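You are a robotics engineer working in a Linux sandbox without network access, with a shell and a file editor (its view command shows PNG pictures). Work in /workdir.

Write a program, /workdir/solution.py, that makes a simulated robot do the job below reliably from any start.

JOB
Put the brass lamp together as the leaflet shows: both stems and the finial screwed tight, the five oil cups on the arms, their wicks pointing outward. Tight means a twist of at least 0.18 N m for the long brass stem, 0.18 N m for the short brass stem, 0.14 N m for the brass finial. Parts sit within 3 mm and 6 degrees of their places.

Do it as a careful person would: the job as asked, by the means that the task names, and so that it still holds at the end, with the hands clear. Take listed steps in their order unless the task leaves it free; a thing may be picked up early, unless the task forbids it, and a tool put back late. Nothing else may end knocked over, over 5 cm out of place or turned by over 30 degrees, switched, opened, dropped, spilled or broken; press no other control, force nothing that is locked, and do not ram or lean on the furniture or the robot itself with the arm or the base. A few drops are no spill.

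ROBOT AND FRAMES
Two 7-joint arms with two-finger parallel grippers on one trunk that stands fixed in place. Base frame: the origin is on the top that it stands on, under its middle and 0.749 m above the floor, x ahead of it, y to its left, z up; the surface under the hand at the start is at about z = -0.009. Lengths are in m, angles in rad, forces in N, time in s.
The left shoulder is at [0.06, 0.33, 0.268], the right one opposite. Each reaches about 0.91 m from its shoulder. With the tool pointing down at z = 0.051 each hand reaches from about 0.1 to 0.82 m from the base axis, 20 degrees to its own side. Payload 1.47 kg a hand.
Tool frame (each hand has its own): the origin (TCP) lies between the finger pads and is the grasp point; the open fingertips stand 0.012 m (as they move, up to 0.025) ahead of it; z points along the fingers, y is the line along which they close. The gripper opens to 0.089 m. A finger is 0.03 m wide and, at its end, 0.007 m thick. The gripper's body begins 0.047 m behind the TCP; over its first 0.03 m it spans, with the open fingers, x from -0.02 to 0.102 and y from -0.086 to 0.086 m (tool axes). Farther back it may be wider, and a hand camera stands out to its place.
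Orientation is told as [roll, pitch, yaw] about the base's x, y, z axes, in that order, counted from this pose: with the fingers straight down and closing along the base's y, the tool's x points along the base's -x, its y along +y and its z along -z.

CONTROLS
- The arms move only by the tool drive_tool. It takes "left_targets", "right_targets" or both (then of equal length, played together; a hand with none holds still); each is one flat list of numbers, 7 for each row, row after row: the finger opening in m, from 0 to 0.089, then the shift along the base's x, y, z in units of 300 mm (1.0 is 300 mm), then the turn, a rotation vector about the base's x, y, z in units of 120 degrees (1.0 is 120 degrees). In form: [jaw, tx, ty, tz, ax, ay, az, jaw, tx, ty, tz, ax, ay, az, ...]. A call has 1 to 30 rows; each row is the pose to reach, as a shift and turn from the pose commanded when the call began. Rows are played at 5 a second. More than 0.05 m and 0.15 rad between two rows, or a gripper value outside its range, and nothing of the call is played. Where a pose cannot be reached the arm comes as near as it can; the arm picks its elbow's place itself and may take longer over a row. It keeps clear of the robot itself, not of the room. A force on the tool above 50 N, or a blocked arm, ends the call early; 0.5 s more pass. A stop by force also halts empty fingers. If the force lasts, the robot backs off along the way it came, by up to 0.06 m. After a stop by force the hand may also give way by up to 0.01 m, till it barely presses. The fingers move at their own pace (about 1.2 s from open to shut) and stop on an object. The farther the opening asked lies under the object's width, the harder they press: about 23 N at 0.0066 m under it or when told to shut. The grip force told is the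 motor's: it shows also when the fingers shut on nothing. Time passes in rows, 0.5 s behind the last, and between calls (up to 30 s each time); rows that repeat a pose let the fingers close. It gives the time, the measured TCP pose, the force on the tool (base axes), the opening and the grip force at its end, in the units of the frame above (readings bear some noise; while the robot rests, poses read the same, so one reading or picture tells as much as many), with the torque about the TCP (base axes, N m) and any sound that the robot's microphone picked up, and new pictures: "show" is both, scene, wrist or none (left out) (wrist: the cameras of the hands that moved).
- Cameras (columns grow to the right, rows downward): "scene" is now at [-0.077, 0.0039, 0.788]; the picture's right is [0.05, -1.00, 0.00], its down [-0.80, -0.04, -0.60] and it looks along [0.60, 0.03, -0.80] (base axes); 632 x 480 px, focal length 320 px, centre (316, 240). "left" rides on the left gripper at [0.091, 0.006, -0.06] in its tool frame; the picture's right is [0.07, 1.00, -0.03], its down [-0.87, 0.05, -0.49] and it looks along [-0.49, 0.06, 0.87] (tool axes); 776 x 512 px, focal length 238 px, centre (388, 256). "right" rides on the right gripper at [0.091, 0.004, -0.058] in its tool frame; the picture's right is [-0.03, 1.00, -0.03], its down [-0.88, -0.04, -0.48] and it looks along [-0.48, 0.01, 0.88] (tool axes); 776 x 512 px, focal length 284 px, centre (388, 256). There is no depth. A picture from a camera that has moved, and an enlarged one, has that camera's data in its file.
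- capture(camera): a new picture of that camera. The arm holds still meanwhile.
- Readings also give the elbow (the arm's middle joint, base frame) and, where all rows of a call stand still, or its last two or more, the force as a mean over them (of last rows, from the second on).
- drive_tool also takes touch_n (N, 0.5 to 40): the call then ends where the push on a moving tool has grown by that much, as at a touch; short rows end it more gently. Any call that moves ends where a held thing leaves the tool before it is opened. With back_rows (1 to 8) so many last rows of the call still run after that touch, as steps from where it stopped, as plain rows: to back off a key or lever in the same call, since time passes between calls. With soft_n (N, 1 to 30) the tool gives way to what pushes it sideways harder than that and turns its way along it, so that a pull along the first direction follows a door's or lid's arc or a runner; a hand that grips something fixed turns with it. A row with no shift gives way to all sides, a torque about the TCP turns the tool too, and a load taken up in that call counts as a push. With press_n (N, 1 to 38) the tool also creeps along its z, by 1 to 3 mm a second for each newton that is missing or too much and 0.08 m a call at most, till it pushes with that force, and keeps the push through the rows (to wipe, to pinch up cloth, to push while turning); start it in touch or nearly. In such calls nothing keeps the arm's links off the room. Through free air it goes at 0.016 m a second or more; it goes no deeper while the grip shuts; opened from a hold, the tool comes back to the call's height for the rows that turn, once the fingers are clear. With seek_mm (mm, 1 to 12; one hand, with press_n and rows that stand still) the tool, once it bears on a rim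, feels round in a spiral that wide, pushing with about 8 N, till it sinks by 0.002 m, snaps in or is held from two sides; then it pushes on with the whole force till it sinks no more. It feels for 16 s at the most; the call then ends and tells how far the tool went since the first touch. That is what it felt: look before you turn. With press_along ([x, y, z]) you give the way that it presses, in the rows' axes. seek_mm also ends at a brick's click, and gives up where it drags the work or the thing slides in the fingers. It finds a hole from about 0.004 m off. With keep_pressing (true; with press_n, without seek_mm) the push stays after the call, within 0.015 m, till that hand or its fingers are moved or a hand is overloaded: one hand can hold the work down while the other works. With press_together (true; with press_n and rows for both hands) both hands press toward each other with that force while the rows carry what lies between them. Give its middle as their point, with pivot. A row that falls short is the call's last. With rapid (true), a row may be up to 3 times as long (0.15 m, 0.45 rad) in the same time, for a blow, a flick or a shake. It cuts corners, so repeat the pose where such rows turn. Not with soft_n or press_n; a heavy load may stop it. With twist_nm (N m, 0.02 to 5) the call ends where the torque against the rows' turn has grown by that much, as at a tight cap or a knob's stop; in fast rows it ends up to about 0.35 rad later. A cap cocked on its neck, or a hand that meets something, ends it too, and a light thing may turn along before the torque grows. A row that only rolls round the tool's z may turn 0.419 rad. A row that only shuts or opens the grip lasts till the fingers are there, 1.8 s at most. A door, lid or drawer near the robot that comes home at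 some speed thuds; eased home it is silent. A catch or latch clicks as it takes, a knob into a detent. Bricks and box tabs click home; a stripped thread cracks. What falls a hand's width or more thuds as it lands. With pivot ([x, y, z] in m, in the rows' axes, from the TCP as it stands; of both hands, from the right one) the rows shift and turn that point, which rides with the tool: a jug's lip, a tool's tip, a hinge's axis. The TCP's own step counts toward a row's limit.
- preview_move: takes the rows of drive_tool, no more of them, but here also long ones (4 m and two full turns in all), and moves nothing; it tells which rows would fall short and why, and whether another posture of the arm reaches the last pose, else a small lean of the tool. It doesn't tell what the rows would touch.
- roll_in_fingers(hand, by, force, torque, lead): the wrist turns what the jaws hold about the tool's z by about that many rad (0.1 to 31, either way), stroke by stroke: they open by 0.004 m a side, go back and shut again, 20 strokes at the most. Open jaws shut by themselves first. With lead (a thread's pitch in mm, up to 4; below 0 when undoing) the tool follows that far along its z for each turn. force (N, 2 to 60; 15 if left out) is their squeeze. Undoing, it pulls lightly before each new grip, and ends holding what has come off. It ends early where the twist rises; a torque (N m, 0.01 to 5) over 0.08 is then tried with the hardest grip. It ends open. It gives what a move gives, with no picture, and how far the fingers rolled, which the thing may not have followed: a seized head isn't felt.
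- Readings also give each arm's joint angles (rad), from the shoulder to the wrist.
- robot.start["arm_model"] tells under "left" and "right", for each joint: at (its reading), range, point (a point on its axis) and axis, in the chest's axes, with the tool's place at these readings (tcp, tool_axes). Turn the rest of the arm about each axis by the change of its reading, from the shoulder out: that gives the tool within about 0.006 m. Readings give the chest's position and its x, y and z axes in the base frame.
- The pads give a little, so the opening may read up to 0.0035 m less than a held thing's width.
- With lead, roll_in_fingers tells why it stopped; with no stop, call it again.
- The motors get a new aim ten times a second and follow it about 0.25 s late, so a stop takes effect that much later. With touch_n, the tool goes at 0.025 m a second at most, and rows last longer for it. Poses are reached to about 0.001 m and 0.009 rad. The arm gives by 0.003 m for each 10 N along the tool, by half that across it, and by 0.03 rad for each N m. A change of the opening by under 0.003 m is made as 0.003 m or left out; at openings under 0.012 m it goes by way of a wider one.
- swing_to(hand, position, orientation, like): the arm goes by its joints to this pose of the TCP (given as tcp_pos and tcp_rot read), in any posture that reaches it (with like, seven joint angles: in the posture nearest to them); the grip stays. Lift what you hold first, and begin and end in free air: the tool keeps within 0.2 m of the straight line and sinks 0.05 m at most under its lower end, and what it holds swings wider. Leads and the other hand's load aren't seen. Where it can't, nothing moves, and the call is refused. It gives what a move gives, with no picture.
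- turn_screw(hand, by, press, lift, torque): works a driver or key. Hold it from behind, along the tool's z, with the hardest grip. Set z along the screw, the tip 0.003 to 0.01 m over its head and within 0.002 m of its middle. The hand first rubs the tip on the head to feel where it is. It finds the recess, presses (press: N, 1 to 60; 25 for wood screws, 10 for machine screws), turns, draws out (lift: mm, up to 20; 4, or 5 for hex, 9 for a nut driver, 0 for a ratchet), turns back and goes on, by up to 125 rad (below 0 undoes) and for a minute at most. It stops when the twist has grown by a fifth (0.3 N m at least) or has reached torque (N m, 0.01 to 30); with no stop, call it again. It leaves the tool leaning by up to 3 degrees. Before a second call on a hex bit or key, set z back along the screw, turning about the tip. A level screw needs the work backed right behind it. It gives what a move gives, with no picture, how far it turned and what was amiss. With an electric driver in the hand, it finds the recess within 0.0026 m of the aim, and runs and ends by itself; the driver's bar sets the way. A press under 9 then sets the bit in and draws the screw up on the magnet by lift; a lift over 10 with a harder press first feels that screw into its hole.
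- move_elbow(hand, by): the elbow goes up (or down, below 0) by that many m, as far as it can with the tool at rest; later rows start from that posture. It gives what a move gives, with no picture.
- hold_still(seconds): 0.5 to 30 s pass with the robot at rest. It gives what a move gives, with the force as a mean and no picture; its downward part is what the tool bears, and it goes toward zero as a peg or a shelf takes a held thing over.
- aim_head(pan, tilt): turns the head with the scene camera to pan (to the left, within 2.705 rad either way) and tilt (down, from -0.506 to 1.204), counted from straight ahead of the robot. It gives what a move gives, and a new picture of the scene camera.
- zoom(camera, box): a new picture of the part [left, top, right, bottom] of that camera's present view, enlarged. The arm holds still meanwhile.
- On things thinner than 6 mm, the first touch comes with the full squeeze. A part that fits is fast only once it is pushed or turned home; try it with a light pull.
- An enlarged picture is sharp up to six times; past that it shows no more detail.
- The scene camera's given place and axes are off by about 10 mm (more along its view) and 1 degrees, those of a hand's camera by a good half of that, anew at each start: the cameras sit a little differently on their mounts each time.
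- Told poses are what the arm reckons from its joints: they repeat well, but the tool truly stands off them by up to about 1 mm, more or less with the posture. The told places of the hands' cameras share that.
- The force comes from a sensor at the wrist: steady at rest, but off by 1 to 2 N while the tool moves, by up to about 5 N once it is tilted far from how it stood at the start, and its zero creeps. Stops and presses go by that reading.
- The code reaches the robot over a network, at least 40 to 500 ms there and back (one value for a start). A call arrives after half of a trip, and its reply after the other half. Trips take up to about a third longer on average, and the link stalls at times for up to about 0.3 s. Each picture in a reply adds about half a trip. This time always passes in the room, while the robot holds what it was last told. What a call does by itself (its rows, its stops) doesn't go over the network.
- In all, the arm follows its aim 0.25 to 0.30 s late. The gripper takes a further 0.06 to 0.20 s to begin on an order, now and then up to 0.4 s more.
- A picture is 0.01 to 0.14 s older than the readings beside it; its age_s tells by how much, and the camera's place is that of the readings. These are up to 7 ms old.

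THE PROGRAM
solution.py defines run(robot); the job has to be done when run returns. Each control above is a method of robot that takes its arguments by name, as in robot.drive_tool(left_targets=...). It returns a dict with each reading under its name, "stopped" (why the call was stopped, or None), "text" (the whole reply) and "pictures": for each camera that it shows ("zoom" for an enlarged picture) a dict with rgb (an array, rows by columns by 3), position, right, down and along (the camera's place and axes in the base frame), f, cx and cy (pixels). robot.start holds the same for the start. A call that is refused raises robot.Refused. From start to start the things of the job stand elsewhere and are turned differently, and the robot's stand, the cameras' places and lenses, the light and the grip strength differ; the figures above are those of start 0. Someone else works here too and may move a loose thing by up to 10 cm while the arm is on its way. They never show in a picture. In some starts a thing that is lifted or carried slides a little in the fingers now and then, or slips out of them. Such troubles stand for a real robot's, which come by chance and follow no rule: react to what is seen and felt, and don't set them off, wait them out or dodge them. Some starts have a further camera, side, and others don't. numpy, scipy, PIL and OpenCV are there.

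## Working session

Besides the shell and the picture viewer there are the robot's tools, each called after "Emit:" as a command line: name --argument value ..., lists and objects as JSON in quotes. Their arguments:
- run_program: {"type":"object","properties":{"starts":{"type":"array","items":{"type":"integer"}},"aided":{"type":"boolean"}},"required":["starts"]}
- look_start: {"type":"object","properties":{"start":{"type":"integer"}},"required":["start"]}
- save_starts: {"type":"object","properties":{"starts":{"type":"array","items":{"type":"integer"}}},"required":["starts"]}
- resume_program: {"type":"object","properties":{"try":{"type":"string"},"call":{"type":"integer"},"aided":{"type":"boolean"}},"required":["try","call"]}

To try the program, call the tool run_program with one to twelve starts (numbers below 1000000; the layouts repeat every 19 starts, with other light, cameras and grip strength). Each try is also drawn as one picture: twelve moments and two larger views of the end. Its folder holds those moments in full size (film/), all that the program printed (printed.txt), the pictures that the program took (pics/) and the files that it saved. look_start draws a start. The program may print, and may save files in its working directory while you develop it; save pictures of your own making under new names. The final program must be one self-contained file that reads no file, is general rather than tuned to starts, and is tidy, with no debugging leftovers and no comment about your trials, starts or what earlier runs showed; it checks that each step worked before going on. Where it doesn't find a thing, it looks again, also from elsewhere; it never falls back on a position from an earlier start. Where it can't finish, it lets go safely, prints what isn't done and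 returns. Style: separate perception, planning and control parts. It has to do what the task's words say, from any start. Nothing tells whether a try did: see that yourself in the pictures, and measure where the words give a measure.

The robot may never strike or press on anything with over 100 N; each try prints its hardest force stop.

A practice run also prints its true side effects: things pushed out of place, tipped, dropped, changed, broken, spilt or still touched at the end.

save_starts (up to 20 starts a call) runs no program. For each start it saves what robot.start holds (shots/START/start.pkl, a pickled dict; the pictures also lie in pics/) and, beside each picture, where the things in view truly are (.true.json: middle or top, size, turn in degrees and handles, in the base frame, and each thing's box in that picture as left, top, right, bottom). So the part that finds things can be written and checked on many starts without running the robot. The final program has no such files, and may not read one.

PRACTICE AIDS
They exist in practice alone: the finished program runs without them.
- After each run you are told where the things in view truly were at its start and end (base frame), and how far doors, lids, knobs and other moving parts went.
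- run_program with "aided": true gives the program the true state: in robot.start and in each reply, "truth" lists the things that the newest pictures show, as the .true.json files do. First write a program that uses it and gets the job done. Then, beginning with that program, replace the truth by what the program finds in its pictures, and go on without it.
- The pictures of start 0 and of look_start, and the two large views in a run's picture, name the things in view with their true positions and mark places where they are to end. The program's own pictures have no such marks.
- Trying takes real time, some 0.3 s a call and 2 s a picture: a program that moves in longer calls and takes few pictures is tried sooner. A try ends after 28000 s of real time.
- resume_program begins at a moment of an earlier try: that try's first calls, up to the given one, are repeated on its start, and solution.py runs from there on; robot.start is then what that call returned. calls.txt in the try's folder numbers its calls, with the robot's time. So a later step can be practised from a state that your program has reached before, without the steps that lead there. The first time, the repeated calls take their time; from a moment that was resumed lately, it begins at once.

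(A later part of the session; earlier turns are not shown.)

```bash
cd /workdir && ls && wc -l src/*.py && cat sm.sh nt.sh build.sh && N=80 ./sm.sh 029 81
```

```text
build.sh
dev.py
ed.py
exp
last.py
nt.sh
pics
runs
shots
sl.py
sm.sh
solution.py
src
start0
tmp
tools_truth.py
   122 src/00_head.py
   354 src/10_shapes.py
   243 src/20_fit.py
    91 src/30_world.py
   300 src/32_find.py
    68 src/34_track.py
   239 src/40_plan.py
   286 src/42_grasp.py
   143 src/50_control.py
   385 src/60_job.py
  2231 total
#!/bin/bash
# sm.sh run starts... : only what is unusual
r=$1; shift
for s in "$@"; do f=runs/${r}_start$s/notes.txt; echo "== $s: $(grep -c ' joint ' $f) joints, $(grep -c ' rolled ' $f) strokes"; ./nt.sh ${r}_start$s 40 9999 xxx | grep -v -E ' (load|joint|rolled|plan|look|down|grip|confirm|inspect|tight|drawn) |touch$|twist$' | cut -c1-130 | head -${N:-14}; done
#!/bin/bash
# nt.sh run from to : compact notes
awk -v a=$2 -v b=$3 '{n=($1=="#")?$2:$1} n>=a&&n<=b' /workdir/runs/$1/notes.txt | grep -v -E "${4:- load }" | sed -E 's/ +/ /g; s/\[ /[/g; s/ \]/]/g; s/drive_tool stopped in//; s/\((left|right) hand\): the//; s/force on the tool changed by as much as was asked/touch/; s/torque grew by the amount asked/twist/' | cut -c1-190
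#!/bin/bash
# usage: build.sh [extra files]
cd /workdir; python - "$@" <<'P'
import glob,sys
open('solution.py','w').write('\n\n\n'.join(open(f).read().strip('\n') for f in sorted(glob.glob('src/*.py'))+sys.argv[1:])+'\n')
P
python -c "compile(open('solution.py').read(),'s','exec')"; wc -l solution.py
== 81: 42 joints, 16 strokes
 362 615 shift l p[632.7 102. 261.2] F[-0.4 -0.2 0.] g57.3/0 kind=cup(-50, 1.5)
 376 647 SETBACK why=the cup is no longer where it was
 515 852 survey lacking={}
 515 852 shift l p[459.9 359.3 320.9] F[-0.5 -0.3 0.3] g87.6/0 kind=cup(-40, 6)
 529 888 SETBACK why=the cup is no longer where it was
 560 940 survey lacking={}
 560 940 shift l p[459.4 360. 320.4] F[-0.3 0.2 0.6] g88.1/0 kind=cup(-50, 6)
 574 976 SETBACK why=the cup is no longer where it was
 599 1017 survey lacking={}
 599 1017 shift l p[460.4 359.9 320.7] F[0.2 0.6 0.4] g88.3/0 kind=cup(-90, 6)
 610 1048 SETBACK why=the cup is no longer where it was
 639 1094 survey lacking={}
 639 1094 shift l p[460.2 359.9 319.7] F[0.1 0.6 0.9] g87.6/0 kind=cup(180, 5)
 642 1110 SETBACK why=the cup is no longer where it was
 673 1164 survey lacking={}
 673 1164 shift l p[460.2 360.3 320.4] F[0.4 0.3 1.] g88.1/0 kind=cup(180, 5)
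 675 1176 SETBACK why=the cup is no longer where it was
 701 1218 survey lacking={}
```

```bash
cd /workdir && cat src/60_job.py
```

```text
# ======================================================================================
# Job
# ======================================================================================


class Assembly:
    """The steps of the leaflet. Each one checks its result and raises a setback if that is amiss."""

    PATIENCE = 14

    def __init__(self, robot):
        link = Link(robot)
        self.world, self.hands = World(), [Hand(link, name) for name in HANDS]
        self.hands[0].other, self.hands[1].other = self.hands[::-1]
        self.surveys, self.failures, self.done = 0, [], False

    # ---- getting about and looking ----

    def go(self, hand, goal, onward=()):
        """Travels to the goal; if there is no way, first the other hand and then this one go home."""
        for mover in (None, hand.other, hand):
            if mover:
                mover.travel(self.world, mover.home)
            if hand.travel(self.world, goal, onward):
                return
        raise Setback(f"the {hand.name} hand finds no way")

    def go_home(self):
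        for hand in self.hands:
            if not hand.travel(self.world, hand.home):
                hand.move(hand.pose.shifted(max(hand.home.p[2] - hand.pose.p[2], 0) * UP), touch_n=8)
        for hand in self.hands:
            if norm(hand.pose.p - hand.home.p) > 10 * MM:
                self.go(hand, hand.home)

    def views_of(self, target, radius):
        return [hand.look(target, radius) for hand in self.hands if hand.faces(target)]

    def post_watch(self, hand, other_tool, target, rises=(0.26, 0.5)):
        """Brings a hand to where its camera shows the target from another side than the other hand's."""
        for pose in watch_poses(self.world, hand, other_tool, target, rises)[:6]:
            if norm(pose.p - hand.pose.p) < 20 * MM or hand.travel(self.world, pose):
                return hand.open(hand.WIDEST)
        return self.go(hand, hand.home)

    def survey(self):
        """Looks over the whole table with both hands, each time from another height."""
        lift, views = (0, 70 * MM, 30 * MM)[self.surveys % 3], []
        self.surveys += 1
        self.go_home()
        for hand in self.hands:
            hand.jaw = hand.WIDEST
            for pose in survey_poses(hand, lift):
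                if self.world.room(pose.out(moving_points(hand))) > 20 * MM and hand.travel(self.world, pose):
                    views.append(hand.look())
            self.go(hand, hand.home)
        read_table(self.world, views)
        note("survey", lacking=str(dict(self.world.lacking)))

    def check_lamp(self):
        whole = self.world.lamp.whole
        views = self.views_of(whole.centre, whole.radius + 10 * MM)
        if not locate_lamp(self.world, views):
            locate_lamp(self.world, [hand.look() for hand in self.hands])

    def check_part(self, hand, part):
        """Looks closely at a loose part. It is forgotten if it is not there."""
        world = self.world
        world.loose.remove(part)
        seen = locate_part(part, [hand.look(part.centre, part.radius + 25 * MM)], world.bodies)
        note("look", hand, seen, moved=seen.centre - part.centre)
        if seen.support < SURE:
            raise Setback(f"the {part.name} is no longer where it was")
        part.pose = seen.pose
        world.loose.append(part)

    # ---- taking a part ----

    def take(self, hand, grasp):
        world, part, planned = self.world, grasp.part, grasp.tool
        hand.jaw = grasp.opening
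        self.go(hand, planned.backed(APPROACH), [planned, planned.shifted(LIFT * UP)])
        self.check_part(hand, part)
        change = norm(grasp.tool.p - planned.p) + 0.05 * norm(turn_between(planned, grasp.tool))
        if change > 15 * MM or change > 4 * MM and pick_cost(world, hand, grasp) == np.inf:
            raise Setback(f"the {part.name} has shifted")
        world.loose.remove(part)
        above = grasp.tool.backed(APPROACH)
        hand.follow(straight(hand.pose, above, 4 * MM) + straight(above, grasp.tool, 4 * MM), touch_n=5)
        short = (grasp.tool.p - hand.pose.p) @ grasp.tool.z
        note("down", hand, short=short)
        if short > 4 * MM or not hand.grip(grasp.width):
            note("missed", hand, width=grasp.width)
            self.let_go(hand, grasp.opening)
            raise Setback(f"the fingers missed the {part.name}")
        note("grip", hand, width=grasp.width)
        hand.load = part.at(hand.pose.inverse() @ part.pose)
        hand.move(hand.pose.shifted(LIFT * UP), 8 * MM)
        self.check_load(hand, [hand.look(hand.pose.out(hand.load.centre), part.radius + 10 * MM)])

    def check_load(self, hand, views):
        """The part in a hand, as the views show it."""
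        if not hand.holds:
            raise Setback(f"the {hand.load.name} has slipped out")
        part = locate_load(hand.pose, hand.load, views, self.world.parts)
        note("load", hand, part, moved=(hand.pose.inverse() @ part.pose).p - hand.load.pose.p)
        if part.support < DOUBTFUL:
            raise Setback(f"the {part.name} is not seen in the fingers")
        hand.load = part.at(hand.pose.inverse() @ part.pose)
        return part

    def let_go(self, hand, opening):
        hand.open(opening)
        hand.move(hand.pose.backed(APPROACH), 12 * MM)

    def lay_down(self, hand):
        """Puts the load on a free spot, lying so that it can be taken anew."""
        for tool in itertools.islice(laying_poses(self.world, hand), 8):
            if hand.travel(self.world, tool.shifted(LIFT * UP), [tool]):
                hand.move(tool, 4 * MM, touch_n=3)
                part = hand.load.at(hand.pose @ hand.load.pose)
                self.let_go(hand, hand.gap + 12 * MM)
                self.world.loose.append(part)
                return self.check_part(hand, part)
        raise Setback(f"there is no room to lay the {hand.load.name} down")

    def nudge(self, hand, first, last):
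        hand.jaw = 0.0
        self.go(hand, first.backed(APPROACH), [first, last])
        if not hand.move(first, 4 * MM, touch_n=5):
            hand.move(last, 4 * MM, touch_n=8)
        hand.move(hand.pose.backed(APPROACH), 12 * MM)

    # ---- putting it in its place ----

    def watch_joint(self, hand, seat, tool):
        """Has the other hand look at the stud or socket that this one works on."""
        joint = self.world.lamp.part(seat).point(seat.entry * UP)
        self.post_watch(hand.other, tool.shifted(entry_height(self.world, seat) * UP), joint)

    def measure_load(self, hand, seat):
        """The pose of a load near its seat, and the pose in which it would rest there."""
        views = self.views_of(hand.pose.out(hand.load.pose.p), max(hand.load.radius + 5 * MM, 45 * MM))
        if load_hidden(self.world, hand, hand.load, hand.pose) > 0.5 and hand.holds:
            part, doubt = hand.load.at(hand.pose @ hand.load.pose), UNTURNED
        else:
            part, doubt = self.check_load(hand, views), FREE
        if not measure_joint(self.world, views, seat, part, doubt):
            self.check_lamp()
            if not measure_joint(self.world, views, seat, part, doubt):
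                raise Setback(f"the place of the {seat.name} is not in sight")
        hand.load = part.at(hand.pose.inverse() @ part.pose)
        rest = resting_pose(self.world, seat, part.pose.R)
        note("joint", hand, part, off=part.pose.p - rest.p, turn=np.degrees(turn_between(rest, part.pose)) / 1e3)
        return part.pose, rest

    def insert(self, hand, seat):
        """Lines the load up with its stud or socket, by the views of both hands, and lets it down.
        A part with a thread is down when it is felt to bear on that."""
        entry, slack, misses, firm, free = entry_height(self.world, seat), 0.5 * MM, 0, False, hand.force
        for _ in range(24):
            pose, rest = self.measure_load(hand, seat)
            height, aside = (pose.p - rest.p)[2], norm(level(pose.p - rest.p))
            entered = aside < np.interp(entry - height, (0.5 * MM, 4 * MM), (0.8 * MM, 2 * MM), left=0)
            push = (hand.force - free)[2]
            if entered and (height < 1.5 * MM or seat.twist and (height < 3 * MM or firm or push > 5)):
                return
            if entered and push < 10:
                hand.move(rest.shifted(height * UP) @ hand.load.pose.inverse())
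                firm = hand.move(hand.pose.shifted(-height * UP), MM, touch_n=6)
                continue
            if height < entry + 1.5 * MM:
                hand.move(hand.pose.shifted((entry + 4 * MM - height) * UP), 5 * MM)
                misses, slack, firm = misses + 1, 0.5 * MM, False
            over = rest.shifted(revolve(MM * (misses > 1), entry + 4 * MM, 2.4 * misses))
            if max(norm((over.p - pose.p) * (1, 1, 0.3)), 0.04 * norm(turn_between(over, pose))) > slack:
                hand.move(over @ hand.load.pose.inverse(), 8 * MM)
                slack = min(slack + 0.12 * MM, MM)
            else:
                hand.move(hand.pose.shifted(-height * UP), 1.3 * MM, touch_n=3)
        raise Setback(f"the {seat.name} does not go into its place")

    def confirm(self, seat, part):
        """Measures how a part that no hand holds sits on the lamp. It is forgotten if it is not there."""
        views = self.views_of(part.centre, part.radius + 15 * MM)
        part.pose = locate_seated(self.world.lamp, views, seat, [part.pose]).pose
        seen = measure_joint(self.world, views, seat, part)
        rest = self.world.lamp.part(seat).pose
        note("confirm", None, part, off=part.pose.p - rest.p, turn=np.degrees(turn_between(rest, part.pose)) / 1e3)
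        if not seen:
            self.world.loose.remove(part)
            raise Setback(f"the {seat.name} is not seen in its place")

    def draw_near(self, hand):
        """Slides a far lamp, which the hand holds, within easy reach."""
        shift = plan_drawing_near(self.world, self.hands)
        if norm(shift):
            start = hand.pose
            hand.move(start.shifted(shift), 3 * MM, touch_n=16)
            self.world.lamp.pose = self.world.lamp.pose.shifted(level(hand.pose.p - start.p))
            note("drawn", hand, shift=shift)

    def mount(self, hand, grasp, seat, tool):
        """Takes a part and puts it in its place."""
        world, part = self.world, grasp.part
        note("plan", hand, kind=part.name + str(grasp.kind[1:]), place=np.multiply(grasp.kind[0].place, MM))
        self.watch_joint(hand, seat, tool)
        self.take(hand, grasp)
        self.check_lamp()
        opening = grasp.width + 10 * MM
        _, seat, tool = plan_placing(world, hand, hand.load, opening, near=tool)
        if seat is None:
            raise Setback(f"the {part.name} can't be put in place as it is held")
        above = tool.shifted((entry_height(world, seat) + HOVER) * UP)
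        self.go(hand, above, [tool])
        self.watch_joint(hand, seat, tool)
        try:
            self.insert(hand, seat)
        except Setback:
            hand.move(hand.pose.shifted((above.p - hand.pose.p) * UP), 5 * MM)
            raise
        if part.name == "dish":
            self.draw_near(hand)
        part.pose = hand.pose @ hand.load.pose
        world.loose.append(part)
        self.let_go(hand, opening)
        self.confirm(seat, part)

    # ---- screwing ----

    def screw(self, seat, part):
        """Screws down a part that stands on its stud."""
        world = self.world
        options = {hand: screwing_poses(world, hand, part) for hand in self.hands}
        hand = min(self.hands, key=lambda hand: options[hand][0][0] + norm(hand.pose.p - part.centre))
        width = 2 * norm(level(part.local(part.skin(3 * MM)))).max() * part.scale
        poses = [pose for cost, pose in options[hand] if cost < np.inf]
        if not poses:
            raise Setback(f"no hand gets over the {seat.name}")
        self.post_watch(hand.other, poses[0], part.pose.p)
        hand.jaw = width + 30 * MM
        if not any(hand.travel(world, pose.backed(HOVER), [pose]) for pose in poses[:4]):
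            self.go(hand, poses[0].backed(HOVER), poses[:1])
        self.post_watch(hand.other, hand.pose, part.pose.p)
        self.confirm(seat, part)
        above, wrist = hand.pose, hand.wrist
        height = screwing_poses(world, hand, part)[0][1].p[2]
        hand.jaw = width + 14 * MM
        try:
            hand.move(Pose(turn_onto(above.z, -UP) @ above.R, level(part.pose.p) + height * UP), 4 * MM, touch_n=5)
            tight = self.run_down(hand, width) and self.tighten(hand, seat, width)
        finally:
            hand.open(width + 30 * MM)
            hand.move(hand.pose.shifted((above.p - hand.pose.p) * UP), 12 * MM)
            hand.roll(wrist - hand.wrist)
        part.pose = world.lamp.part(seat).pose.shifted(MM * UP)
        self.confirm(seat, part)
        if not (tight and world.lamp.bears(seat, part, MM)):
            raise Setback(f"the {seat.name} is not screwed tight")

    def run_down(self, hand, width):
        """Turns the part between the fingers, stroke by stroke. Tells whether the twist rose."""
        turns = 0
        while turns < 12:
            hand.roll(free_roll(self.world, hand, -1))
            hand.grip(width)
            free, angle = hand.torque, free_roll(self.world, hand, 1)
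            turns += max(angle, 1) / (2 * np.pi)
            stopped = hand.roll(angle, round(angle / (2 * np.pi) * PITCH, 3), twist_nm=0.1)
            note("rolled", hand, twist=(hand.torque - free) / 1e3, angle=angle / 1e3)
            hand.open(width + 10 * MM)
            if stopped:
                return True
        return False

    def tighten(self, hand, seat, width):
        """Turns on in small steps till the resting wrist feels well over the twist that makes the part tight,
        and tells whether it did. The pads alone would slip on a stem, so there the palm presses on its stud too."""
        hand.roll(np.clip(free_roll(self.world, hand, 1) - 1.5, free_roll(self.world, hand, -1), 0))
        free, press, shares = hand.torque, {}, np.zeros(0)
        if seat.name != "finial":
            hand.move(hand.pose.shifted(-10 * MM * UP), 1.3 * MM, touch_n=3)
            press = {"press_n": 15, "keep_pressing": True}
        hand.grip(width)
        while len(shares) < 30 and (shares > 1.8).sum() < 2 and (shares > 1.2).sum() < 6:
            hand.roll(np.radians(2), **press)
            shares = np.append(shares, (hand.torque - free)[2] / seat.twist)
        note("tight", hand, twists=shares * seat.twist / 1e3)
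        return (shares > 1.2).sum() >= 2

    # ---- the whole job ----

    def inspect(self):
        """Looks at the lamp from two sides, for a part at one of its next seats and for cups that are amiss.
        Such parts count as loose."""
        world, lamp, views = self.world, self.world.lamp, []
        seats = [seat for seat in lamp.seats if seat.name == "cup"] + lamp.next_seats
        middle = lamp.whole.point((seats[0].pose.p + 20 * MM) * UP)
        for hand in self.hands:
            self.go(hand.other, hand.other.home)
            self.post_watch(hand, hand.other.pose, middle, (0.75, 1.0))
            views.append(hand.look(middle, 0.1))
        if not locate_lamp(world, views):
            self.check_lamp()
            raise Setback("the lamp is not where it was")
        for seat in seats:
            filled = seat in lamp.seats
            lamp.seats = [other for other in lamp.seats if other is not seat]
            part = locate_seated(lamp, views, seat)
            seen = measure_joint(world, views, seat, part) and (filled or part.support > SURE)
            rest = lamp.part(seat).pose
            note("inspect", None, part, off=part.pose.p - rest.p, turn=np.degrees(turn_between(rest, part.pose)) / 1e3)
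            if seen and filled and lamp.bears(seat, part):
                lamp.seats.append(seat)
            elif seen:
                world.loose.append(part)
        self.done = not lamp.next_seats

    def advance(self):
        """Does the next thing that the lamp needs."""
        world, lamp = self.world, self.world.lamp
        for hand in self.hands:
            if hand.load and hand.holds:
                return self.lay_down(hand)
            hand.load = None
        if lamp and not lamp.next_seats:
            return self.inspect()
        if not lamp or not world.wanted:
            self.survey()
            return world.wanted or self.inspect()
        for seat, part in itertools.product(lamp.next_seats, world.wanted):
            if lamp.bears(seat, part, seat.entry * bool(seat.twist)):
                if seat.twist:
                    self.screw(seat, part)
                if seat.name == "wheel":
                    lamp.follow(part)
                world.loose.remove(part)
                return lamp.seats.append(seat)
        for part in world.wanted:
            if plan := plan_transfer(world, self.hands, part, self.failures):
                self.failures.append((plan[0], plan[1].tool))
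                self.mount(*plan)
                return self.failures.clear()
            if plan := plan_shifting(world, self.hands, part, self.failures):
                self.failures.append((plan[0], plan[1].tool))
                note("shift", plan[0], kind=plan[1].part.name + str(plan[1].kind[1:]))
                return self.take(*plan)
        if part.lowest < world.table + 25 * MM and (plan := plan_nudging(world, self.hands, part)):
            note("nudge", plan[0], way=plan[2].p - plan[1].p)
            self.nudge(*plan)
        world.loose.remove(part)
        raise Setback(f"there was no way to take the {part.name}")

    def work(self):
        """Goes on till the lamp is done or one step has failed too often."""
        tries = Counter()
        while not self.done and max(tries.values(), default=0) < self.PATIENCE:
            tries[len(self.world.lamp.seats) if self.world.lamp else 0] += 1
            try:
                self.advance()
            except Setback as setback:
                print(f"Setback: {setback}.")
                note("SETBACK", why=str(setback))

    def finish(self):
        """Lays down what a hand still holds, takes the hands clear and tells what is left undone."""
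        for hand in self.hands:
            if hand.load and hand.holds:
                with contextlib.suppress(Setback):
                    self.lay_down(hand)
        with contextlib.suppress(Setback):
            self.go_home()
        missing = [seat.name for seat in SEATS[1:] if not self.world.lamp or seat not in self.world.lamp.seats]
        if self.done:
            print("The lamp is put together.")
        else:
            print(f"Not done: {', '.join(missing) or 'the last look at the lamp'}.")


def run(robot):
    job = Assembly(robot)
    try:
        job.work()
    finally:
        job.finish()
```

```bash
cd /workdir && cat src/40_plan.py src/42_grasp.py
```

```text
# ======================================================================================
# Planning
# ======================================================================================


class Arm:
    """The kinematics of one arm."""

    LEAST_ELBOW_BEND = 0.62
    THICKNESS = np.array([47] * 4 + [55] * 2 + [60] * 8 + [70, 60, 50]) * MM

    def __init__(self, start, name):
        model = start["arm_model"][name]
        chest = Pose(np.transpose(start["chest axes"]), start["chest position"])
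        self.zero, self.limits = np.array(model["at"]), np.array(model["range"]) + [0.04, -0.04]
        self.limits[3, 0] = self.LEAST_ELBOW_BEND
        self.points, self.axes = chest.out(model["point"]), unit(model["axis"] @ chest.R.T)
        self.tool = chest @ Pose(np.transpose(model["tool_axes"]), model["tcp"])
        self.crosses = np.array([np.cross(np.eye(3), axis) for axis in self.axes])
        self.shoulder = self.points[0]

    def forward(self, joints):
        """The tool's pose, and a point on each joint's axis and that axis."""
        angles = (joints - self.zero)[:, None, None]
        turns = np.eye(3) + np.sin(angles) * self.crosses + (1 - np.cos(angles)) * self.crosses @ self.crosses
        R, shift, points, axes = np.eye(3), np.zeros(3), np.empty((7, 3)), np.empty((7, 3))
        for i in range(7):
            points[i], axes[i] = R @ self.points[i] + shift, R @ self.axes[i]
            R = R @ turns[i]
            shift = points[i] - R @ self.points[i]
        return Pose(R, shift) @ self.tool, points, axes

    def track(self, pose, joints, ease=0.0):
        """The joint angles that the least motion to the pose ends in, or None if out of reach.
        With ease, the upper arm and the forearm untwist on the way."""
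        for _ in range(25):
            tool, points, axes = self.forward(joints)
            error = np.concatenate([pose.p - tool.p, 0.3 * turn_between(tool, pose)])
            if norm(error) < 0.5 * MM:
                within = (joints > self.limits[:, 0]) & (joints < self.limits[:, 1])
                return joints if within.all() else None
            jacobian = np.vstack([np.cross(axes, tool.p - points).T, 0.3 * axes.T])
            wish = -ease * joints * [0, 0, 1, 0, 0.3, 0, 0]
            step = wish + jacobian.T @ np.linalg.solve(jacobian @ jacobian.T + 1e-4 * np.eye(6),
                                                       error - jacobian @ wish)
            joints = joints + step * min(1, 0.3 / np.abs(step).max())
        return None

    def posture(self, pose):
        """Joint angles with the elbow up that reach the pose, or None."""
        bearing = heading(pose.p - 0.2 * pose.z - self.shoulder)
        yaw = heading(turn_onto(pose.z, -UP) @ pose.R[:, 0])
        joints = np.array([bearing * self.axes[0, 2], 0.4, 0, 1.5, 0, 1.1, 0])
        tool, _, axes = self.forward(joints)
        joints[6] = wrap(yaw - heading(tool.R[:, 0])) * axes[6, 2]
        return self.track(pose, joints, ease=0.2)

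    def strain(self, joints):
        """Grows from 0 as joints near their limits."""
        spare = np.abs(joints[:, None] - self.limits).min(1)
        return float((np.maximum(1 - spare / [0.6, 0.6, 0.6, 0.3, 0.6, 0.5, 1.0], 0) ** 2).sum())

    def spine(self, joints):
        """The middles of balls, with the radii THICKNESS, that cover the links. The upper arm
        begins beside the shoulder, on its inner side."""
        tool, points, axes = self.forward(joints)
        upper, beside = unit(points[2] - points[1]), -75 * MM * np.sign(self.shoulder[1]) * axes[1]
        forearm = (points[4] - points[3]) @ axes[4] * axes[4]
        return np.vstack([points[1] + beside + np.outer((0, 0.04, 0.08, 0.12), upper),
                          points[1] + np.outer((0.15, 0.22), upper), points[3] + np.outer((-0.04, 0.04), axes[3]),
                          points[4] - np.outer(np.linspace(1, 0, 7), forearm),
                          tool.out([(0, 0, -0.25), (0, 0, -0.19)])])


def hand_points(gap, spacing):
    return hand_skin(round(float(gap), 3), spacing)


def moving_points(hand):
    """Points on a hand and its load, in the tool frame."""
    points = hand_points(max(hand.gap, hand.jaw), 6 * MM)
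    return np.vstack([points, hand.load.skin(6 * MM)]) if hand.load else points


def link_room(world, arm, postures):
    """The least distance of the arm's links from the things."""
    return world.room(np.array([arm.spine(joints) for joints in postures]), Arm.THICKNESS)


def arms_apart(hand, postures, other_joints):
    """The least distance of the arm and its hand from the other ones, less a margin."""
    def balls(arm, joints):
        tool = arm.forward(joints)[0]
        return np.vstack([arm.spine(joints), tool.out([(0, 0, -0.1), (0, 0, -0.02), (0.09, 0, -0.08)])])

    radii = np.r_[Arm.THICKNESS, 80 * MM, 60 * MM, 30 * MM]
    own = np.array([balls(hand.arm, joints) for joints in postures])
    apart = norm(own[:, :, None] - balls(hand.other.arm, other_joints)) - radii[:, None] - radii
    return apart.min() - 15 * MM


def arm_room(world, hand, postures):
    return min(arms_apart(hand, postures, hand.other.joints), link_room(world, hand.arm, postures))


def straight(start, goal, stride=45 * MM, sweep=0.14):
    """Poses along a straight line, at most a stride and a sweep apart, the start left out."""
    shift, spin = goal.p - start.p, turn_between(start, goal)
    count = int(max(norm(shift) / stride, norm(spin) / sweep)) + 1
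    return [Pose(turn(spin * share) @ start.R, start.p + shift * share)
            for share in np.arange(1, count + 1) / count]


def postures_along(arm, joints, poses):
    postures = []
    for pose in poses:
        joints = arm.track(pose, joints)
        if joints is None:
            return None
        postures.append(joints)
    return postures


def untwisted(world, hand, joints):
    """The elbow wanders as the tool is driven about. If it has gone far and there is room to swing
    it back, this gives the posture with the elbow up; otherwise the same joints."""
    posture = hand.arm.posture(hand.arm.forward(joints)[0])
    if posture is None or np.abs(posture - joints).max() < 0.25:
        return joints
    postures, points = np.linspace(joints, posture, 7), moving_points(hand)
    room = min(world.room(hand.arm.forward(between)[0].out(points)) for between in postures)
    return posture if room > 15 * MM and arm_room(world, hand, postures[1:]) > 0 else joints


def stages(poses):
    """A route in pieces; before each of them the elbow may swing back."""
    return np.array_split(poses, len(poses) // 14 + 1)


def route_room(world, hand, poses, onward):
    """The least room of the arm's links on a route and beyond it; none if a pose is out of reach."""
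    postures = [hand.joints]
    for stage in [*stages(poses), onward]:
        first = postures[-1] if stage is onward else untwisted(world, hand, postures[-1])
        if (more := postures_along(hand.arm, first, stage)) is None:
            return -np.inf
        postures += more
    return arm_room(world, hand, postures)


def detours(start, goal, home):
    """Ways from start to goal, as the points between which the tool also turns: first the plain ones
    over the top of things, then some by chance, each lot the shortest first."""
    def length(way):
        return norm(np.diff([start, *way, goal], axis=0)).sum()

    ways = []
    for height, pull, by_home in itertools.product((0, 0.1, 0.16, 0.22, 0.28, 0.34, 0.4),
                                                   (0, 0.08), (False, True)):
        ends = [end + pull * unit(level(home - end)) for end in (start, goal)]
        points = [ends[0], level(home) + UP * min(start[2], goal[2]), ends[1]] if by_home else ends
        ways.append(np.maximum(points, [-np.inf, -np.inf, height]))
    yield from sorted({way.tobytes(): way for way in ways}.values(), key=length)
    offsets = CHANCE.uniform((-0.2, -0.2, -0.03), (0.1, 0.2, 0.25), (500, 3, 3)) * CHANCE.random((500, 3, 1))
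    yield from sorted(offsets + [start, (start + goal + home) / 3, goal], key=length)


def keeps_clear(world, points, legs, wanted_room):
    """Whether points of the tool keep the room that is wanted, all along the straight legs."""
    skip = 0
    for pose in (pose for leg in legs for pose in straight(*leg, 3 * MM, 0.02)):
        if (skip := skip - 1) < 0:
            room, wanted = world.room(pose.out(points)), wanted_room(pose.p)
            if room < wanted:
                return False
            skip = (room - wanted / 2) // (5 * MM)
    return True


def plan_route(world, hand, goal, onward=()):
    """Poses that lead the hand and its load to the goal, clear of all that is known, and leave
    the arm able to go on through the onward poses. None if there is no such way."""
    def wanted_room(place):
        return min(20 * MM, *[min(room, 0.7 * room) - 0.5 * MM + 0.2 * max(norm(place - end.p) - 50 * MM, 0)
                              for end, room in ((start, start_room), (goal, goal_room))])

    start, points, last = hand.pose, moving_points(hand), hand.arm.posture(goal)
    start_room, goal_room = (world.room(pose.out(points)) for pose in (start, goal))
    least_arm_room = min(5 * MM, arm_room(world, hand, [hand.joints]) - 5 * MM)
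    if last is None or goal_room < 0 or arm_room(world, hand, [last]) < least_arm_room:
        return None
    axes = [hand.arm.forward(joints)[0] for joints in np.linspace(hand.joints, last, 101)]
    sweep = sum(norm(turn_between(a, b)) for a, b in itertools.pairwise(axes))
    axes[0], axes[-1] = start, goal
    for way in detours(start.p, goal.p, hand.home.p):
        marks = np.r_[0, np.cumsum(norm(np.diff(way, axis=0)) + 1e-9)]
        shares = np.linspace(0, 1, int(max(marks[-1] / (42 * MM), sweep / 0.11)) + 2)
        corners = [Pose(axes[round(100 * share)].R, [np.interp(share * marks[-1], marks, column) for column in way.T])
                   for share in shares]
        legs = [(a, b) for a, b in itertools.pairwise([start, *corners, goal])
                if norm(b.p - a.p) + norm(turn_between(a, b)) > 1e-6]
        if keeps_clear(world, points, legs, wanted_room):
            poses = [pose for leg in legs for pose in straight(*leg)] or [goal]
            if route_room(world, hand, poses, onward) > least_arm_room:
                return poses
    return None


def free_roll(world, hand, way):
    """How far the tool can roll on (way 1) or back (way -1). The elbow swings along as it does."""
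    joints, least = hand.joints, min(15 * MM, arm_room(world, hand, [hand.joints]) - MM)
    for angle in np.arange(0.15, 6, 0.15):
        joints = hand.arm.track(hand.pose @ Pose(turn_z(way * angle)), joints)
        if joints is None or arm_room(world, hand, [joints]) < least:
            break
    return way * max(angle - 0.3, 0)


def tool_axes(yaw, lean=0.0):
    """Fingers down and the camera toward the yaw; with a lean, the fingers swing toward it too."""
    return turn_z(yaw + np.pi) @ turn_y(lean) @ FINGERS_DOWN


def aim(hand, eye, target, yaw):
    """The tool pose that has the camera at the eye, looking at the target."""
    R = tool_axes(yaw, angle_between(hand.camera.z, UP))
    R = turn_onto(R @ hand.camera.z, np.subtract(target, eye)) @ R
    return Pose(R, eye - R @ hand.camera.p)


def survey_poses(hand, lift=0.0):
    """Poses that show the hand's half of the table from above, with the camera turned and leaning
    in many ways so that its mount can be told from the pictures."""
    stations = [((0.60, 0.36, 0.34), (0.46, 0.33), 0.0), ((0.56, 0.43, 0.26), (0.58, 0.33), 1.3),
                ((0.65, 0.23, 0.25), (0.65, 0.20), 0.0), ((0.62, 0.06, 0.27), (0.54, 0.12), -0.9),
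                ((0.48, 0.07, 0.29), (0.48, 0.06), -1.6), ((0.46, 0.27, 0.28), (0.42, 0.33), -1.2)]
    mirror = np.array([1, hand.side, 1])
    return [aim(hand, eye * mirror + lift * UP, (*target, 0) * mirror, yaw * hand.side)
            for eye, target, yaw in stations]
APPROACH, LIFT, HOVER, CLEARANCE = 45 * MM, 38 * MM, 20 * MM, 1 * MM
FELT = 1.7 * MM  # A hand that comes down stops at a touch, so it may aim this much too low.


def effort(world, arm, poses):
    """How awkward it is for an arm to go through the poses; infinite if it can't."""
    first = arm.posture(poses[0])
    postures = first is not None and postures_along(arm, first, poses)
    if not postures or (room := link_room(world, arm, postures)) < 9 * MM:
        return np.inf
    return max(map(arm.strain, postures)) + max(1 - room / (50 * MM), 0)


def tightness(world, points, poses, ignore=()):
    """0 if the points of a hand have room at all the poses, more if little, infinite if none."""
    placed = np.array([pose.out(points) for pose in poses])
    if world.room(placed + FELT * UP, ignore=ignore) < CLEARANCE:
        return np.inf
    return max(2.4 - world.room(placed + 4 * MM * UP, ignore=ignore) / (2.5 * MM), 0) ** 2


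@dataclass(eq=False)
class Hold:
    """A place where the pads can take a part, in millimetres and degrees. The tool has one of the
    yaws and leans against the part's axis, the fingertips pass the place by one of the depths, and
    they open wider than it by one of the spares. The first of each is the best."""

    place: tuple
    width: float
    leans: tuple
    depths: tuple = (9, 6, 3.5, 1.5)
    yaws: tuple = tuple(range(0, 360, 10))
    spares: tuple = (14, 9, 5)
    cost: float = 0.0


def both_ways(most):
    return tuple(sorted(range(-most, most + 1, 10), key=abs))


def along_axis(width, costs):
    """Holds from the side, at heights along a part's axis that are the dearer the farther from its weight."""
    leans = (-70, -60, -80, -50, -90, 70, 60, 80, 50, 90, -83, 97)
    return [Hold((0, 0, height), width, leans, cost=cost) for height, cost in costs.items()]


HOLDS = {
    "dish": [Hold((0, 0, 11), 28.2, both_ways(30), (5, 2))],
    "long stem": [*along_axis(31, {27: 0, 44: 1.5, 18: 2.5, 8: 4}), Hold((0, 0, 40), 31.2, both_ways(40), (14, 8))],
    "collar": [Hold((0, 0, 7), 41.4, both_ways(20), (5.3, 3.5, 1.5, -1)), *along_axis(41.4, {7: 2})],
    "short stem": [*along_axis(28.2, {18: 0, 8: 2}), *along_axis(26, {42: 3}),
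                   Hold((0, 0, 44), 26, both_ways(40), (14, 8))],
    "wheel": [Hold(revolve(-11, 12, np.radians(yaw)), 46.5, both_ways(20), (9, 6, 3.5), (yaw, yaw + 180), (28, 18))
              for yaw in range(0, 360, 72)],
    "finial": [*along_axis(26.8, {17: 0, 8: 3}), *along_axis(23.2, {40: 4}),
               Hold((0, 0, 12), 26.8, both_ways(30), (8, 4, -2))],
    "cup": [Hold((0, 0, 25.4), 31.8, both_ways(90), yaws=(0, 180)),
            Hold((0, 0, 25.4), 31.8, both_ways(90), yaws=(36, 144, 216, 324), cost=0.6),
            Hold((0, 0, 33), 31.8, (-80, 80, -90, 90), yaws=(0, 180, 36, 144, 216, 324), cost=5),
            Hold((5.3, 0, 26.5), 44, both_ways(90), yaws=(90, 270), cost=3)],
}
# Holds that serve only to lay a part down elsewhere.
MAKESHIFTS = {
    "long stem": along_axis(28.2, {58: 5, 70: 6}),
    "short stem": along_axis(26, {54: 5}),
    "cup": [Hold((0, 0, 25.4), 31.8, both_ways(180)[19:], yaws=(0, 180, 36, 144, 216, 324)),
            Hold((0, 0, 4), 5.8, both_ways(180)[:26:-1], (5, 3), cost=2)],
}


@dataclass(eq=False)
class Grasp:
    """A way to take a part: the tool's pose in the part's frame, and the gaps shut and open.
    Grasps of one kind differ only by a turn about the part's axis."""

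    part: Body
    pose: Pose
    width: float
    opening: float
    cost: float
    kind: tuple

    @property
    def tool(self):
        return self.part.pose @ self.pose


def grasps(part, holds):
    """All the ways to take a part by these holds from more or less above."""
    for hold in holds:
        width = hold.width * MM * part.scale
        for yaw, (rank, lean) in itertools.product(hold.yaws, enumerate(hold.leans)):
            R = tool_axes(np.radians(yaw), np.radians(lean))
            slant = angle_between(part.pose.R @ R[:, 2], -UP)
            cost = hold.cost + 0.2 * rank + (slant / 0.7) ** 2 + 3 * abs(part.pose.R[2] @ R[:, 1])
            for depth, spare in itertools.product(hold.depths, hold.spares) if slant < 1.35 else ():
                pose = Pose(R, np.multiply(hold.place, MM * part.scale))
                yield Grasp(part, pose.backed(fingertip_reach(width) - depth * MM), width, width + spare * MM,
                            cost + 0.6 * hold.depths.index(depth) ** 2 + 0.6 * hold.spares.index(spare) ** 2,
                            (hold, lean, depth))


def pick_cost(world, hand, grasp):
    tool, part = grasp.tool, grasp.part
    wide, shut = hand_points(grasp.opening, 3 * MM), hand_points(grasp.width, 3 * MM)
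    way_in = [tool.backed(share * APPROACH) for share in (1, 0.6, 0.3, 0.15, 0)]
    if tightness(world, finger_shape(round(grasp.opening, 3)).skin(8 * MM), [tool], [part]) == np.inf:
        return np.inf
    cost = tightness(world, shut, [tool, tool.shifted(LIFT * UP)], [part])
    if cost < np.inf and min(part.distance(pose.out(wide)).min() for pose in way_in) > 1.2 * MM:
        cost = max(cost, tightness(world, wide, way_in, [part]))
        if cost < np.inf:
            return cost + effort(world, hand.arm, [way_in[0], tool, tool.shifted(LIFT * UP)])
    return np.inf


def resting_pose(world, seat, R):
    """Where a part with these axes comes to rest in a seat. Only a cup has to point one way."""
    pose = world.lamp.part(seat).pose.shifted(THREAD * bool(seat.twist) * UP)
    return pose if seat.name == "cup" else Pose(turn_onto(R[:, 2], UP) @ R, pose.p)


def entry_height(world, seat):
    """How far above its resting pose a part meets the stud or the socket."""
    return seat.entry * world.scale - THREAD * bool(seat.twist)


def load_hidden(world, hand, load, tool):
    """The share of a load that the lamp hides from the camera of the hand that holds it."""
    return hidden_share(tool.out(load.skin(6 * MM)), tool.out(hand.camera.p), world.lamp.parts())


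def plan_placing(world, hand, load, opening, ignore=(), near=None):
    """The best seat for a load: the cost, the seat and the tool's pose there. A pose that was
    planned before is kept near, if it can be."""
    best, points = (np.inf, None, None), hand_points(opening, 3 * MM)
    for seat in world.lamp.next_seats:
        for yaw in circle(1 if seat.name == "cup" else 24):
            tool = resting_pose(world, seat, turn_z(yaw)) @ load.pose.inverse()
            poses = [tool.shifted((entry_height(world, seat) + HOVER) * UP), tool, tool.backed(APPROACH)]
            cost = 3 * norm(turn_between(near, tool)) if near else 0
            if cost < best[0]:
                cost += effort(world, hand.arm, poses)
            if cost < best[0]:
                wrist_room = world.room(tool.out(WRIST.skin(9 * MM)), ignore=ignore)
                cost += tightness(world, points, poses, ignore) + max(2 - wrist_room / (10 * MM), 0) ** 2
                cost += 5 * load_hidden(world, hand, load, poses[0].shifted(-HOVER * UP))
            if cost < best[0]:
                best = cost, seat, tool
    return best


def ranked_grasps(hands, part, holds, failures):
    """Costs, hands and grasps, the likeliest first. What is like a try that has failed comes later."""
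    options = [(grasp.cost + 4 * norm(part.centre - hand.home.p)
                + sum(2 for other, tool in failures if other is hand and norm(turn_between(tool, grasp.tool)) < 0.6),
                hand, grasp) for grasp in grasps(part, holds) for hand in hands]
    return sorted(options, key=lambda option: option[0])


def plan_transfer(world, hands, part, failures):
    """The best way to bring a part to a free seat: the hand, the grasp, the seat and the tool's
    pose there. None if there is no way."""
    least, best, placings = np.inf, None, {}
    for cost, hand, grasp in ranked_grasps(hands, part, HOLDS[part.name], failures):
        if cost > least - 0.1:
            break
        key = hand, grasp.kind, part.name == "cup" and grasp.pose.R.tobytes()
        if cost + placings.get(key, (0,))[0] < least and (cost := cost + pick_cost(world, hand, grasp)) < least:
            if key not in placings:
                load = part.at(grasp.pose.inverse())
                placings[key] = plan_placing(world, hand, load, grasp.width + 10 * MM, [part])
            if cost + placings[key][0] < least:
                least, best = cost + placings[key][0], (hand, grasp, *placings[key][1:])
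    return best


def plan_shifting(world, hands, part, failures):
    """A hand and a grasp to lift a part that lies badly, or else one of its neighbours. None if there is none."""
    for body in sorted(world.loose, key=lambda body: norm(body.centre - part.centre)):
        if norm(body.centre - part.centre) > body.radius + part.radius + 30 * MM:
            continue
        least, best = np.inf, None
        for cost, hand, grasp in ranked_grasps(hands, body, HOLDS[body.name] + MAKESHIFTS.get(body.name, []), failures):
            if cost < least - 0.1 and (cost := cost + pick_cost(world, hand, grasp)) < least:
                least, best = cost, (hand, grasp)
        if best:
            return best
    return None


def plan_nudging(world, hands, part):
    """A hand, and the poses between which its shut fingers push a hemmed-in part into the open. None if
    there are none."""
    skin, points, options = part.skin(3 * MM), hand_points(0, 3 * MM), []
    for bearing, share in itertools.product(circle(16), (0.3, 0.5, 0.7)):
        way, height = revolve(1, 0, bearing), part.lowest + share * np.ptp(skin[:, 2])
        rooms = [world.room(skin + length * MM * way + 4 * MM * UP, ignore=[part]) for length in (10, 20, 30, 40)]
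        ring = level(part.centre + 25 * MM * way) + revolve(part.radius + 12 * MM, part.lowest + 8 * MM, circle(24))
        crowding = np.mean([world.room(point, ignore=[part]) < 5 * MM for point in ring])
        behind = ((skin[skin[:, 2] > height] - part.centre) @ way).min() - 11 * MM
        for hand, side in itertools.product(hands, (-1, 1)) if min(rooms) > MM else ():
            first = Pose(tool_axes(bearing + side * np.pi / 2),
                         level(part.centre + behind * way) + (height + fingertip_reach(0)) * UP)
            poses = [first.backed(APPROACH), first, first.shifted(15 * MM * way), first.shifted(30 * MM * way)]
            cost = 10 * crowding + share + tightness(world, points, poses, [part]) + effort(world, hand.arm, poses)
            if cost < np.inf:
                options.append((cost + 4 * norm(part.centre - hand.home.p), hand, first, poses[-1]))
    return min(options, key=lambda option: option[0])[1:] if options else None


RESTING_TILTS = {"dish": (0,), "wheel": (0,), "collar": (0, 180), "cup": (45,), "finial": (0, 97),
                 "long stem": (0, 89), "short stem": (0, 92)}


def laying_poses(world, hand):
    """Poses of the tool, best first, in which its load rests on a free spot of the table or of a
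    tray, as nearly as can be the way that it should lie."""
    load, points = hand.load, hand_points(hand.gap + 12 * MM, 3 * MM)
    spots, axes = [], []
    for spot in Map((0.5, 0.25 * hand.side, 0), (0.12, 0.21), 30 * MM).points.reshape(-1, 3):
        spot = spot + world.floor(spot) * UP
        disc = spot + revolve(np.linspace(0, load.radius + 25 * MM, 6)[:, None], 8 * MM, circle(24))
        if world.room(disc) > 5 * MM:
            spots.append((3 * norm(level(spot - hand.home.p)) - 20 * world.room(disc + 60 * MM * UP), spot))
    for yaw, lean in itertools.product(circle(12), np.radians(np.arange(-70, 71, 5))):
        R = tool_axes(yaw, lean)
        amiss = np.abs(Pose(R @ load.pose.R).tilt - np.radians(RESTING_TILTS[load.name])).min()
        axes.append((8 * amiss + lean ** 2, R))
    for (_, spot), (_, R) in sorted(itertools.product(spots, axes), key=lambda pair: pair[0][0] + pair[1][0])[:3000]:
        part = load.at(Pose(R) @ load.pose)
        tool = Pose(R, spot - level(part.centre) + (MM - part.lowest) * UP)
        poses = [tool.shifted(LIFT * UP), tool, tool.backed(APPROACH)]
        if tightness(world, points, poses) < np.inf and effort(world, hand.arm, poses) < 1:
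            yield tool


def watch_poses(world, hand, other_tool, target, rises):
    """Poses, best first, in which a hand shows the target from the side while the other hand works
    on it: at best at right angles to that hand's own view."""
    other_joints = hand.other.arm.posture(other_tool)
    other_joints = hand.other.joints if other_joints is None else other_joints
    other_view = unit(level((other_tool @ hand.other.camera).p - target))
    blockers = [Body("hand", shape, other_tool) for shape in (jaw_shape(0.032), WRIST)] + world.bodies
    options, foot = [], world.lamp.pose.p + revolve(65 * MM, 5 * MM, circle(8))
    for bearing, rise, distance in itertools.product(circle(24), rises, (0.24, 0.3, 0.36, 0.42)):
        way = revolve(np.cos(rise), np.sin(rise), bearing)
        eye = target + distance * way
        pose = aim(hand, eye, target, bearing)
        if norm(pose.backed(0.2).p - hand.arm.shoulder) > 0.75 or hidden_share(foot, eye, world.leaflet):
            continue
        if (cost := effort(world, hand.arm, [pose])) == np.inf:
            continue
        apart = arms_apart(hand, [hand.arm.posture(pose)], other_joints)
        if apart > 20 * MM and world.room(pose.out(hand_points(hand.WIDEST, 6 * MM))) > 30 * MM:
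            marks = target + 8 * MM * way + np.outer((-8 * MM, -4 * MM, 0, 4 * MM), UP)
            cost += 4 * hidden_share(marks, eye, blockers) + 3 * (way @ other_view) ** 2 + rise + 3 * distance
            options.append((cost + max(2 - apart / (40 * MM), 0) + 3 * norm(pose.p - hand.pose.p) ** 0.5, pose))
    return [pose for _, pose in sorted(options, key=lambda option: option[0])]


def screwing_poses(world, hand, part):
    """Poses, best first, in which a hand can turn an upright part from above, its palm close over it."""
    top = part.skin(3 * MM)[:, 2].max()
    height = max(top - PALM + 4 * MM, part.pose.p[2] + fingertip_reach(0.028) + 3 * MM)
    poses = [Pose(tool_axes(yaw), level(part.centre) + height * UP) for yaw in circle(12)]
    costs = [effort(world, hand.arm, [pose.backed(HOVER), pose]) + min(effort(world, hand.arm, [pose.backed(0.09)]), 2)
             for pose in poses]
    return sorted(zip(costs, poses), key=lambda option: option[0] + 0.2 * norm(turn_between(hand.pose, option[1])))


def plan_drawing_near(world, hands):
    """The shift along the table that brings a far lamp within easy reach, clear of the other things."""
    lamp, rest = world.lamp, World()
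    rest.table, rest.fixtures, rest.loose = -np.inf, world.fixtures, world.loose
    rim = lamp.part(SEATS[0]).point(revolve(65 * MM, 5 * MM, circle(60)))

    def cost(shift):
        rooms = [rest.room(rim + share * shift) for share in np.linspace(0, 1, 6)]
        far = min(norm(level(lamp.pose.p + shift - hand.arm.shoulder)) for hand in hands)
        strayed = norm(lamp.pose.p + shift - lamp.first_place)
        excess = np.maximum([far - 0.64, far - 0.665, strayed - 42 * MM, 25 * MM - rooms[-1], norm(shift)], 0)
        return excess @ (1, 6, 3, 1, 0.1) if min(rooms) > min(5 * MM, rooms[0] - MM) else np.inf

    shifts = [revolve(length * MM, 0, way) for length in (0, 20, 30, 40, 60, 80, 110, 140) for way in circle(16)]
    return min(shifts, key=cost)
```

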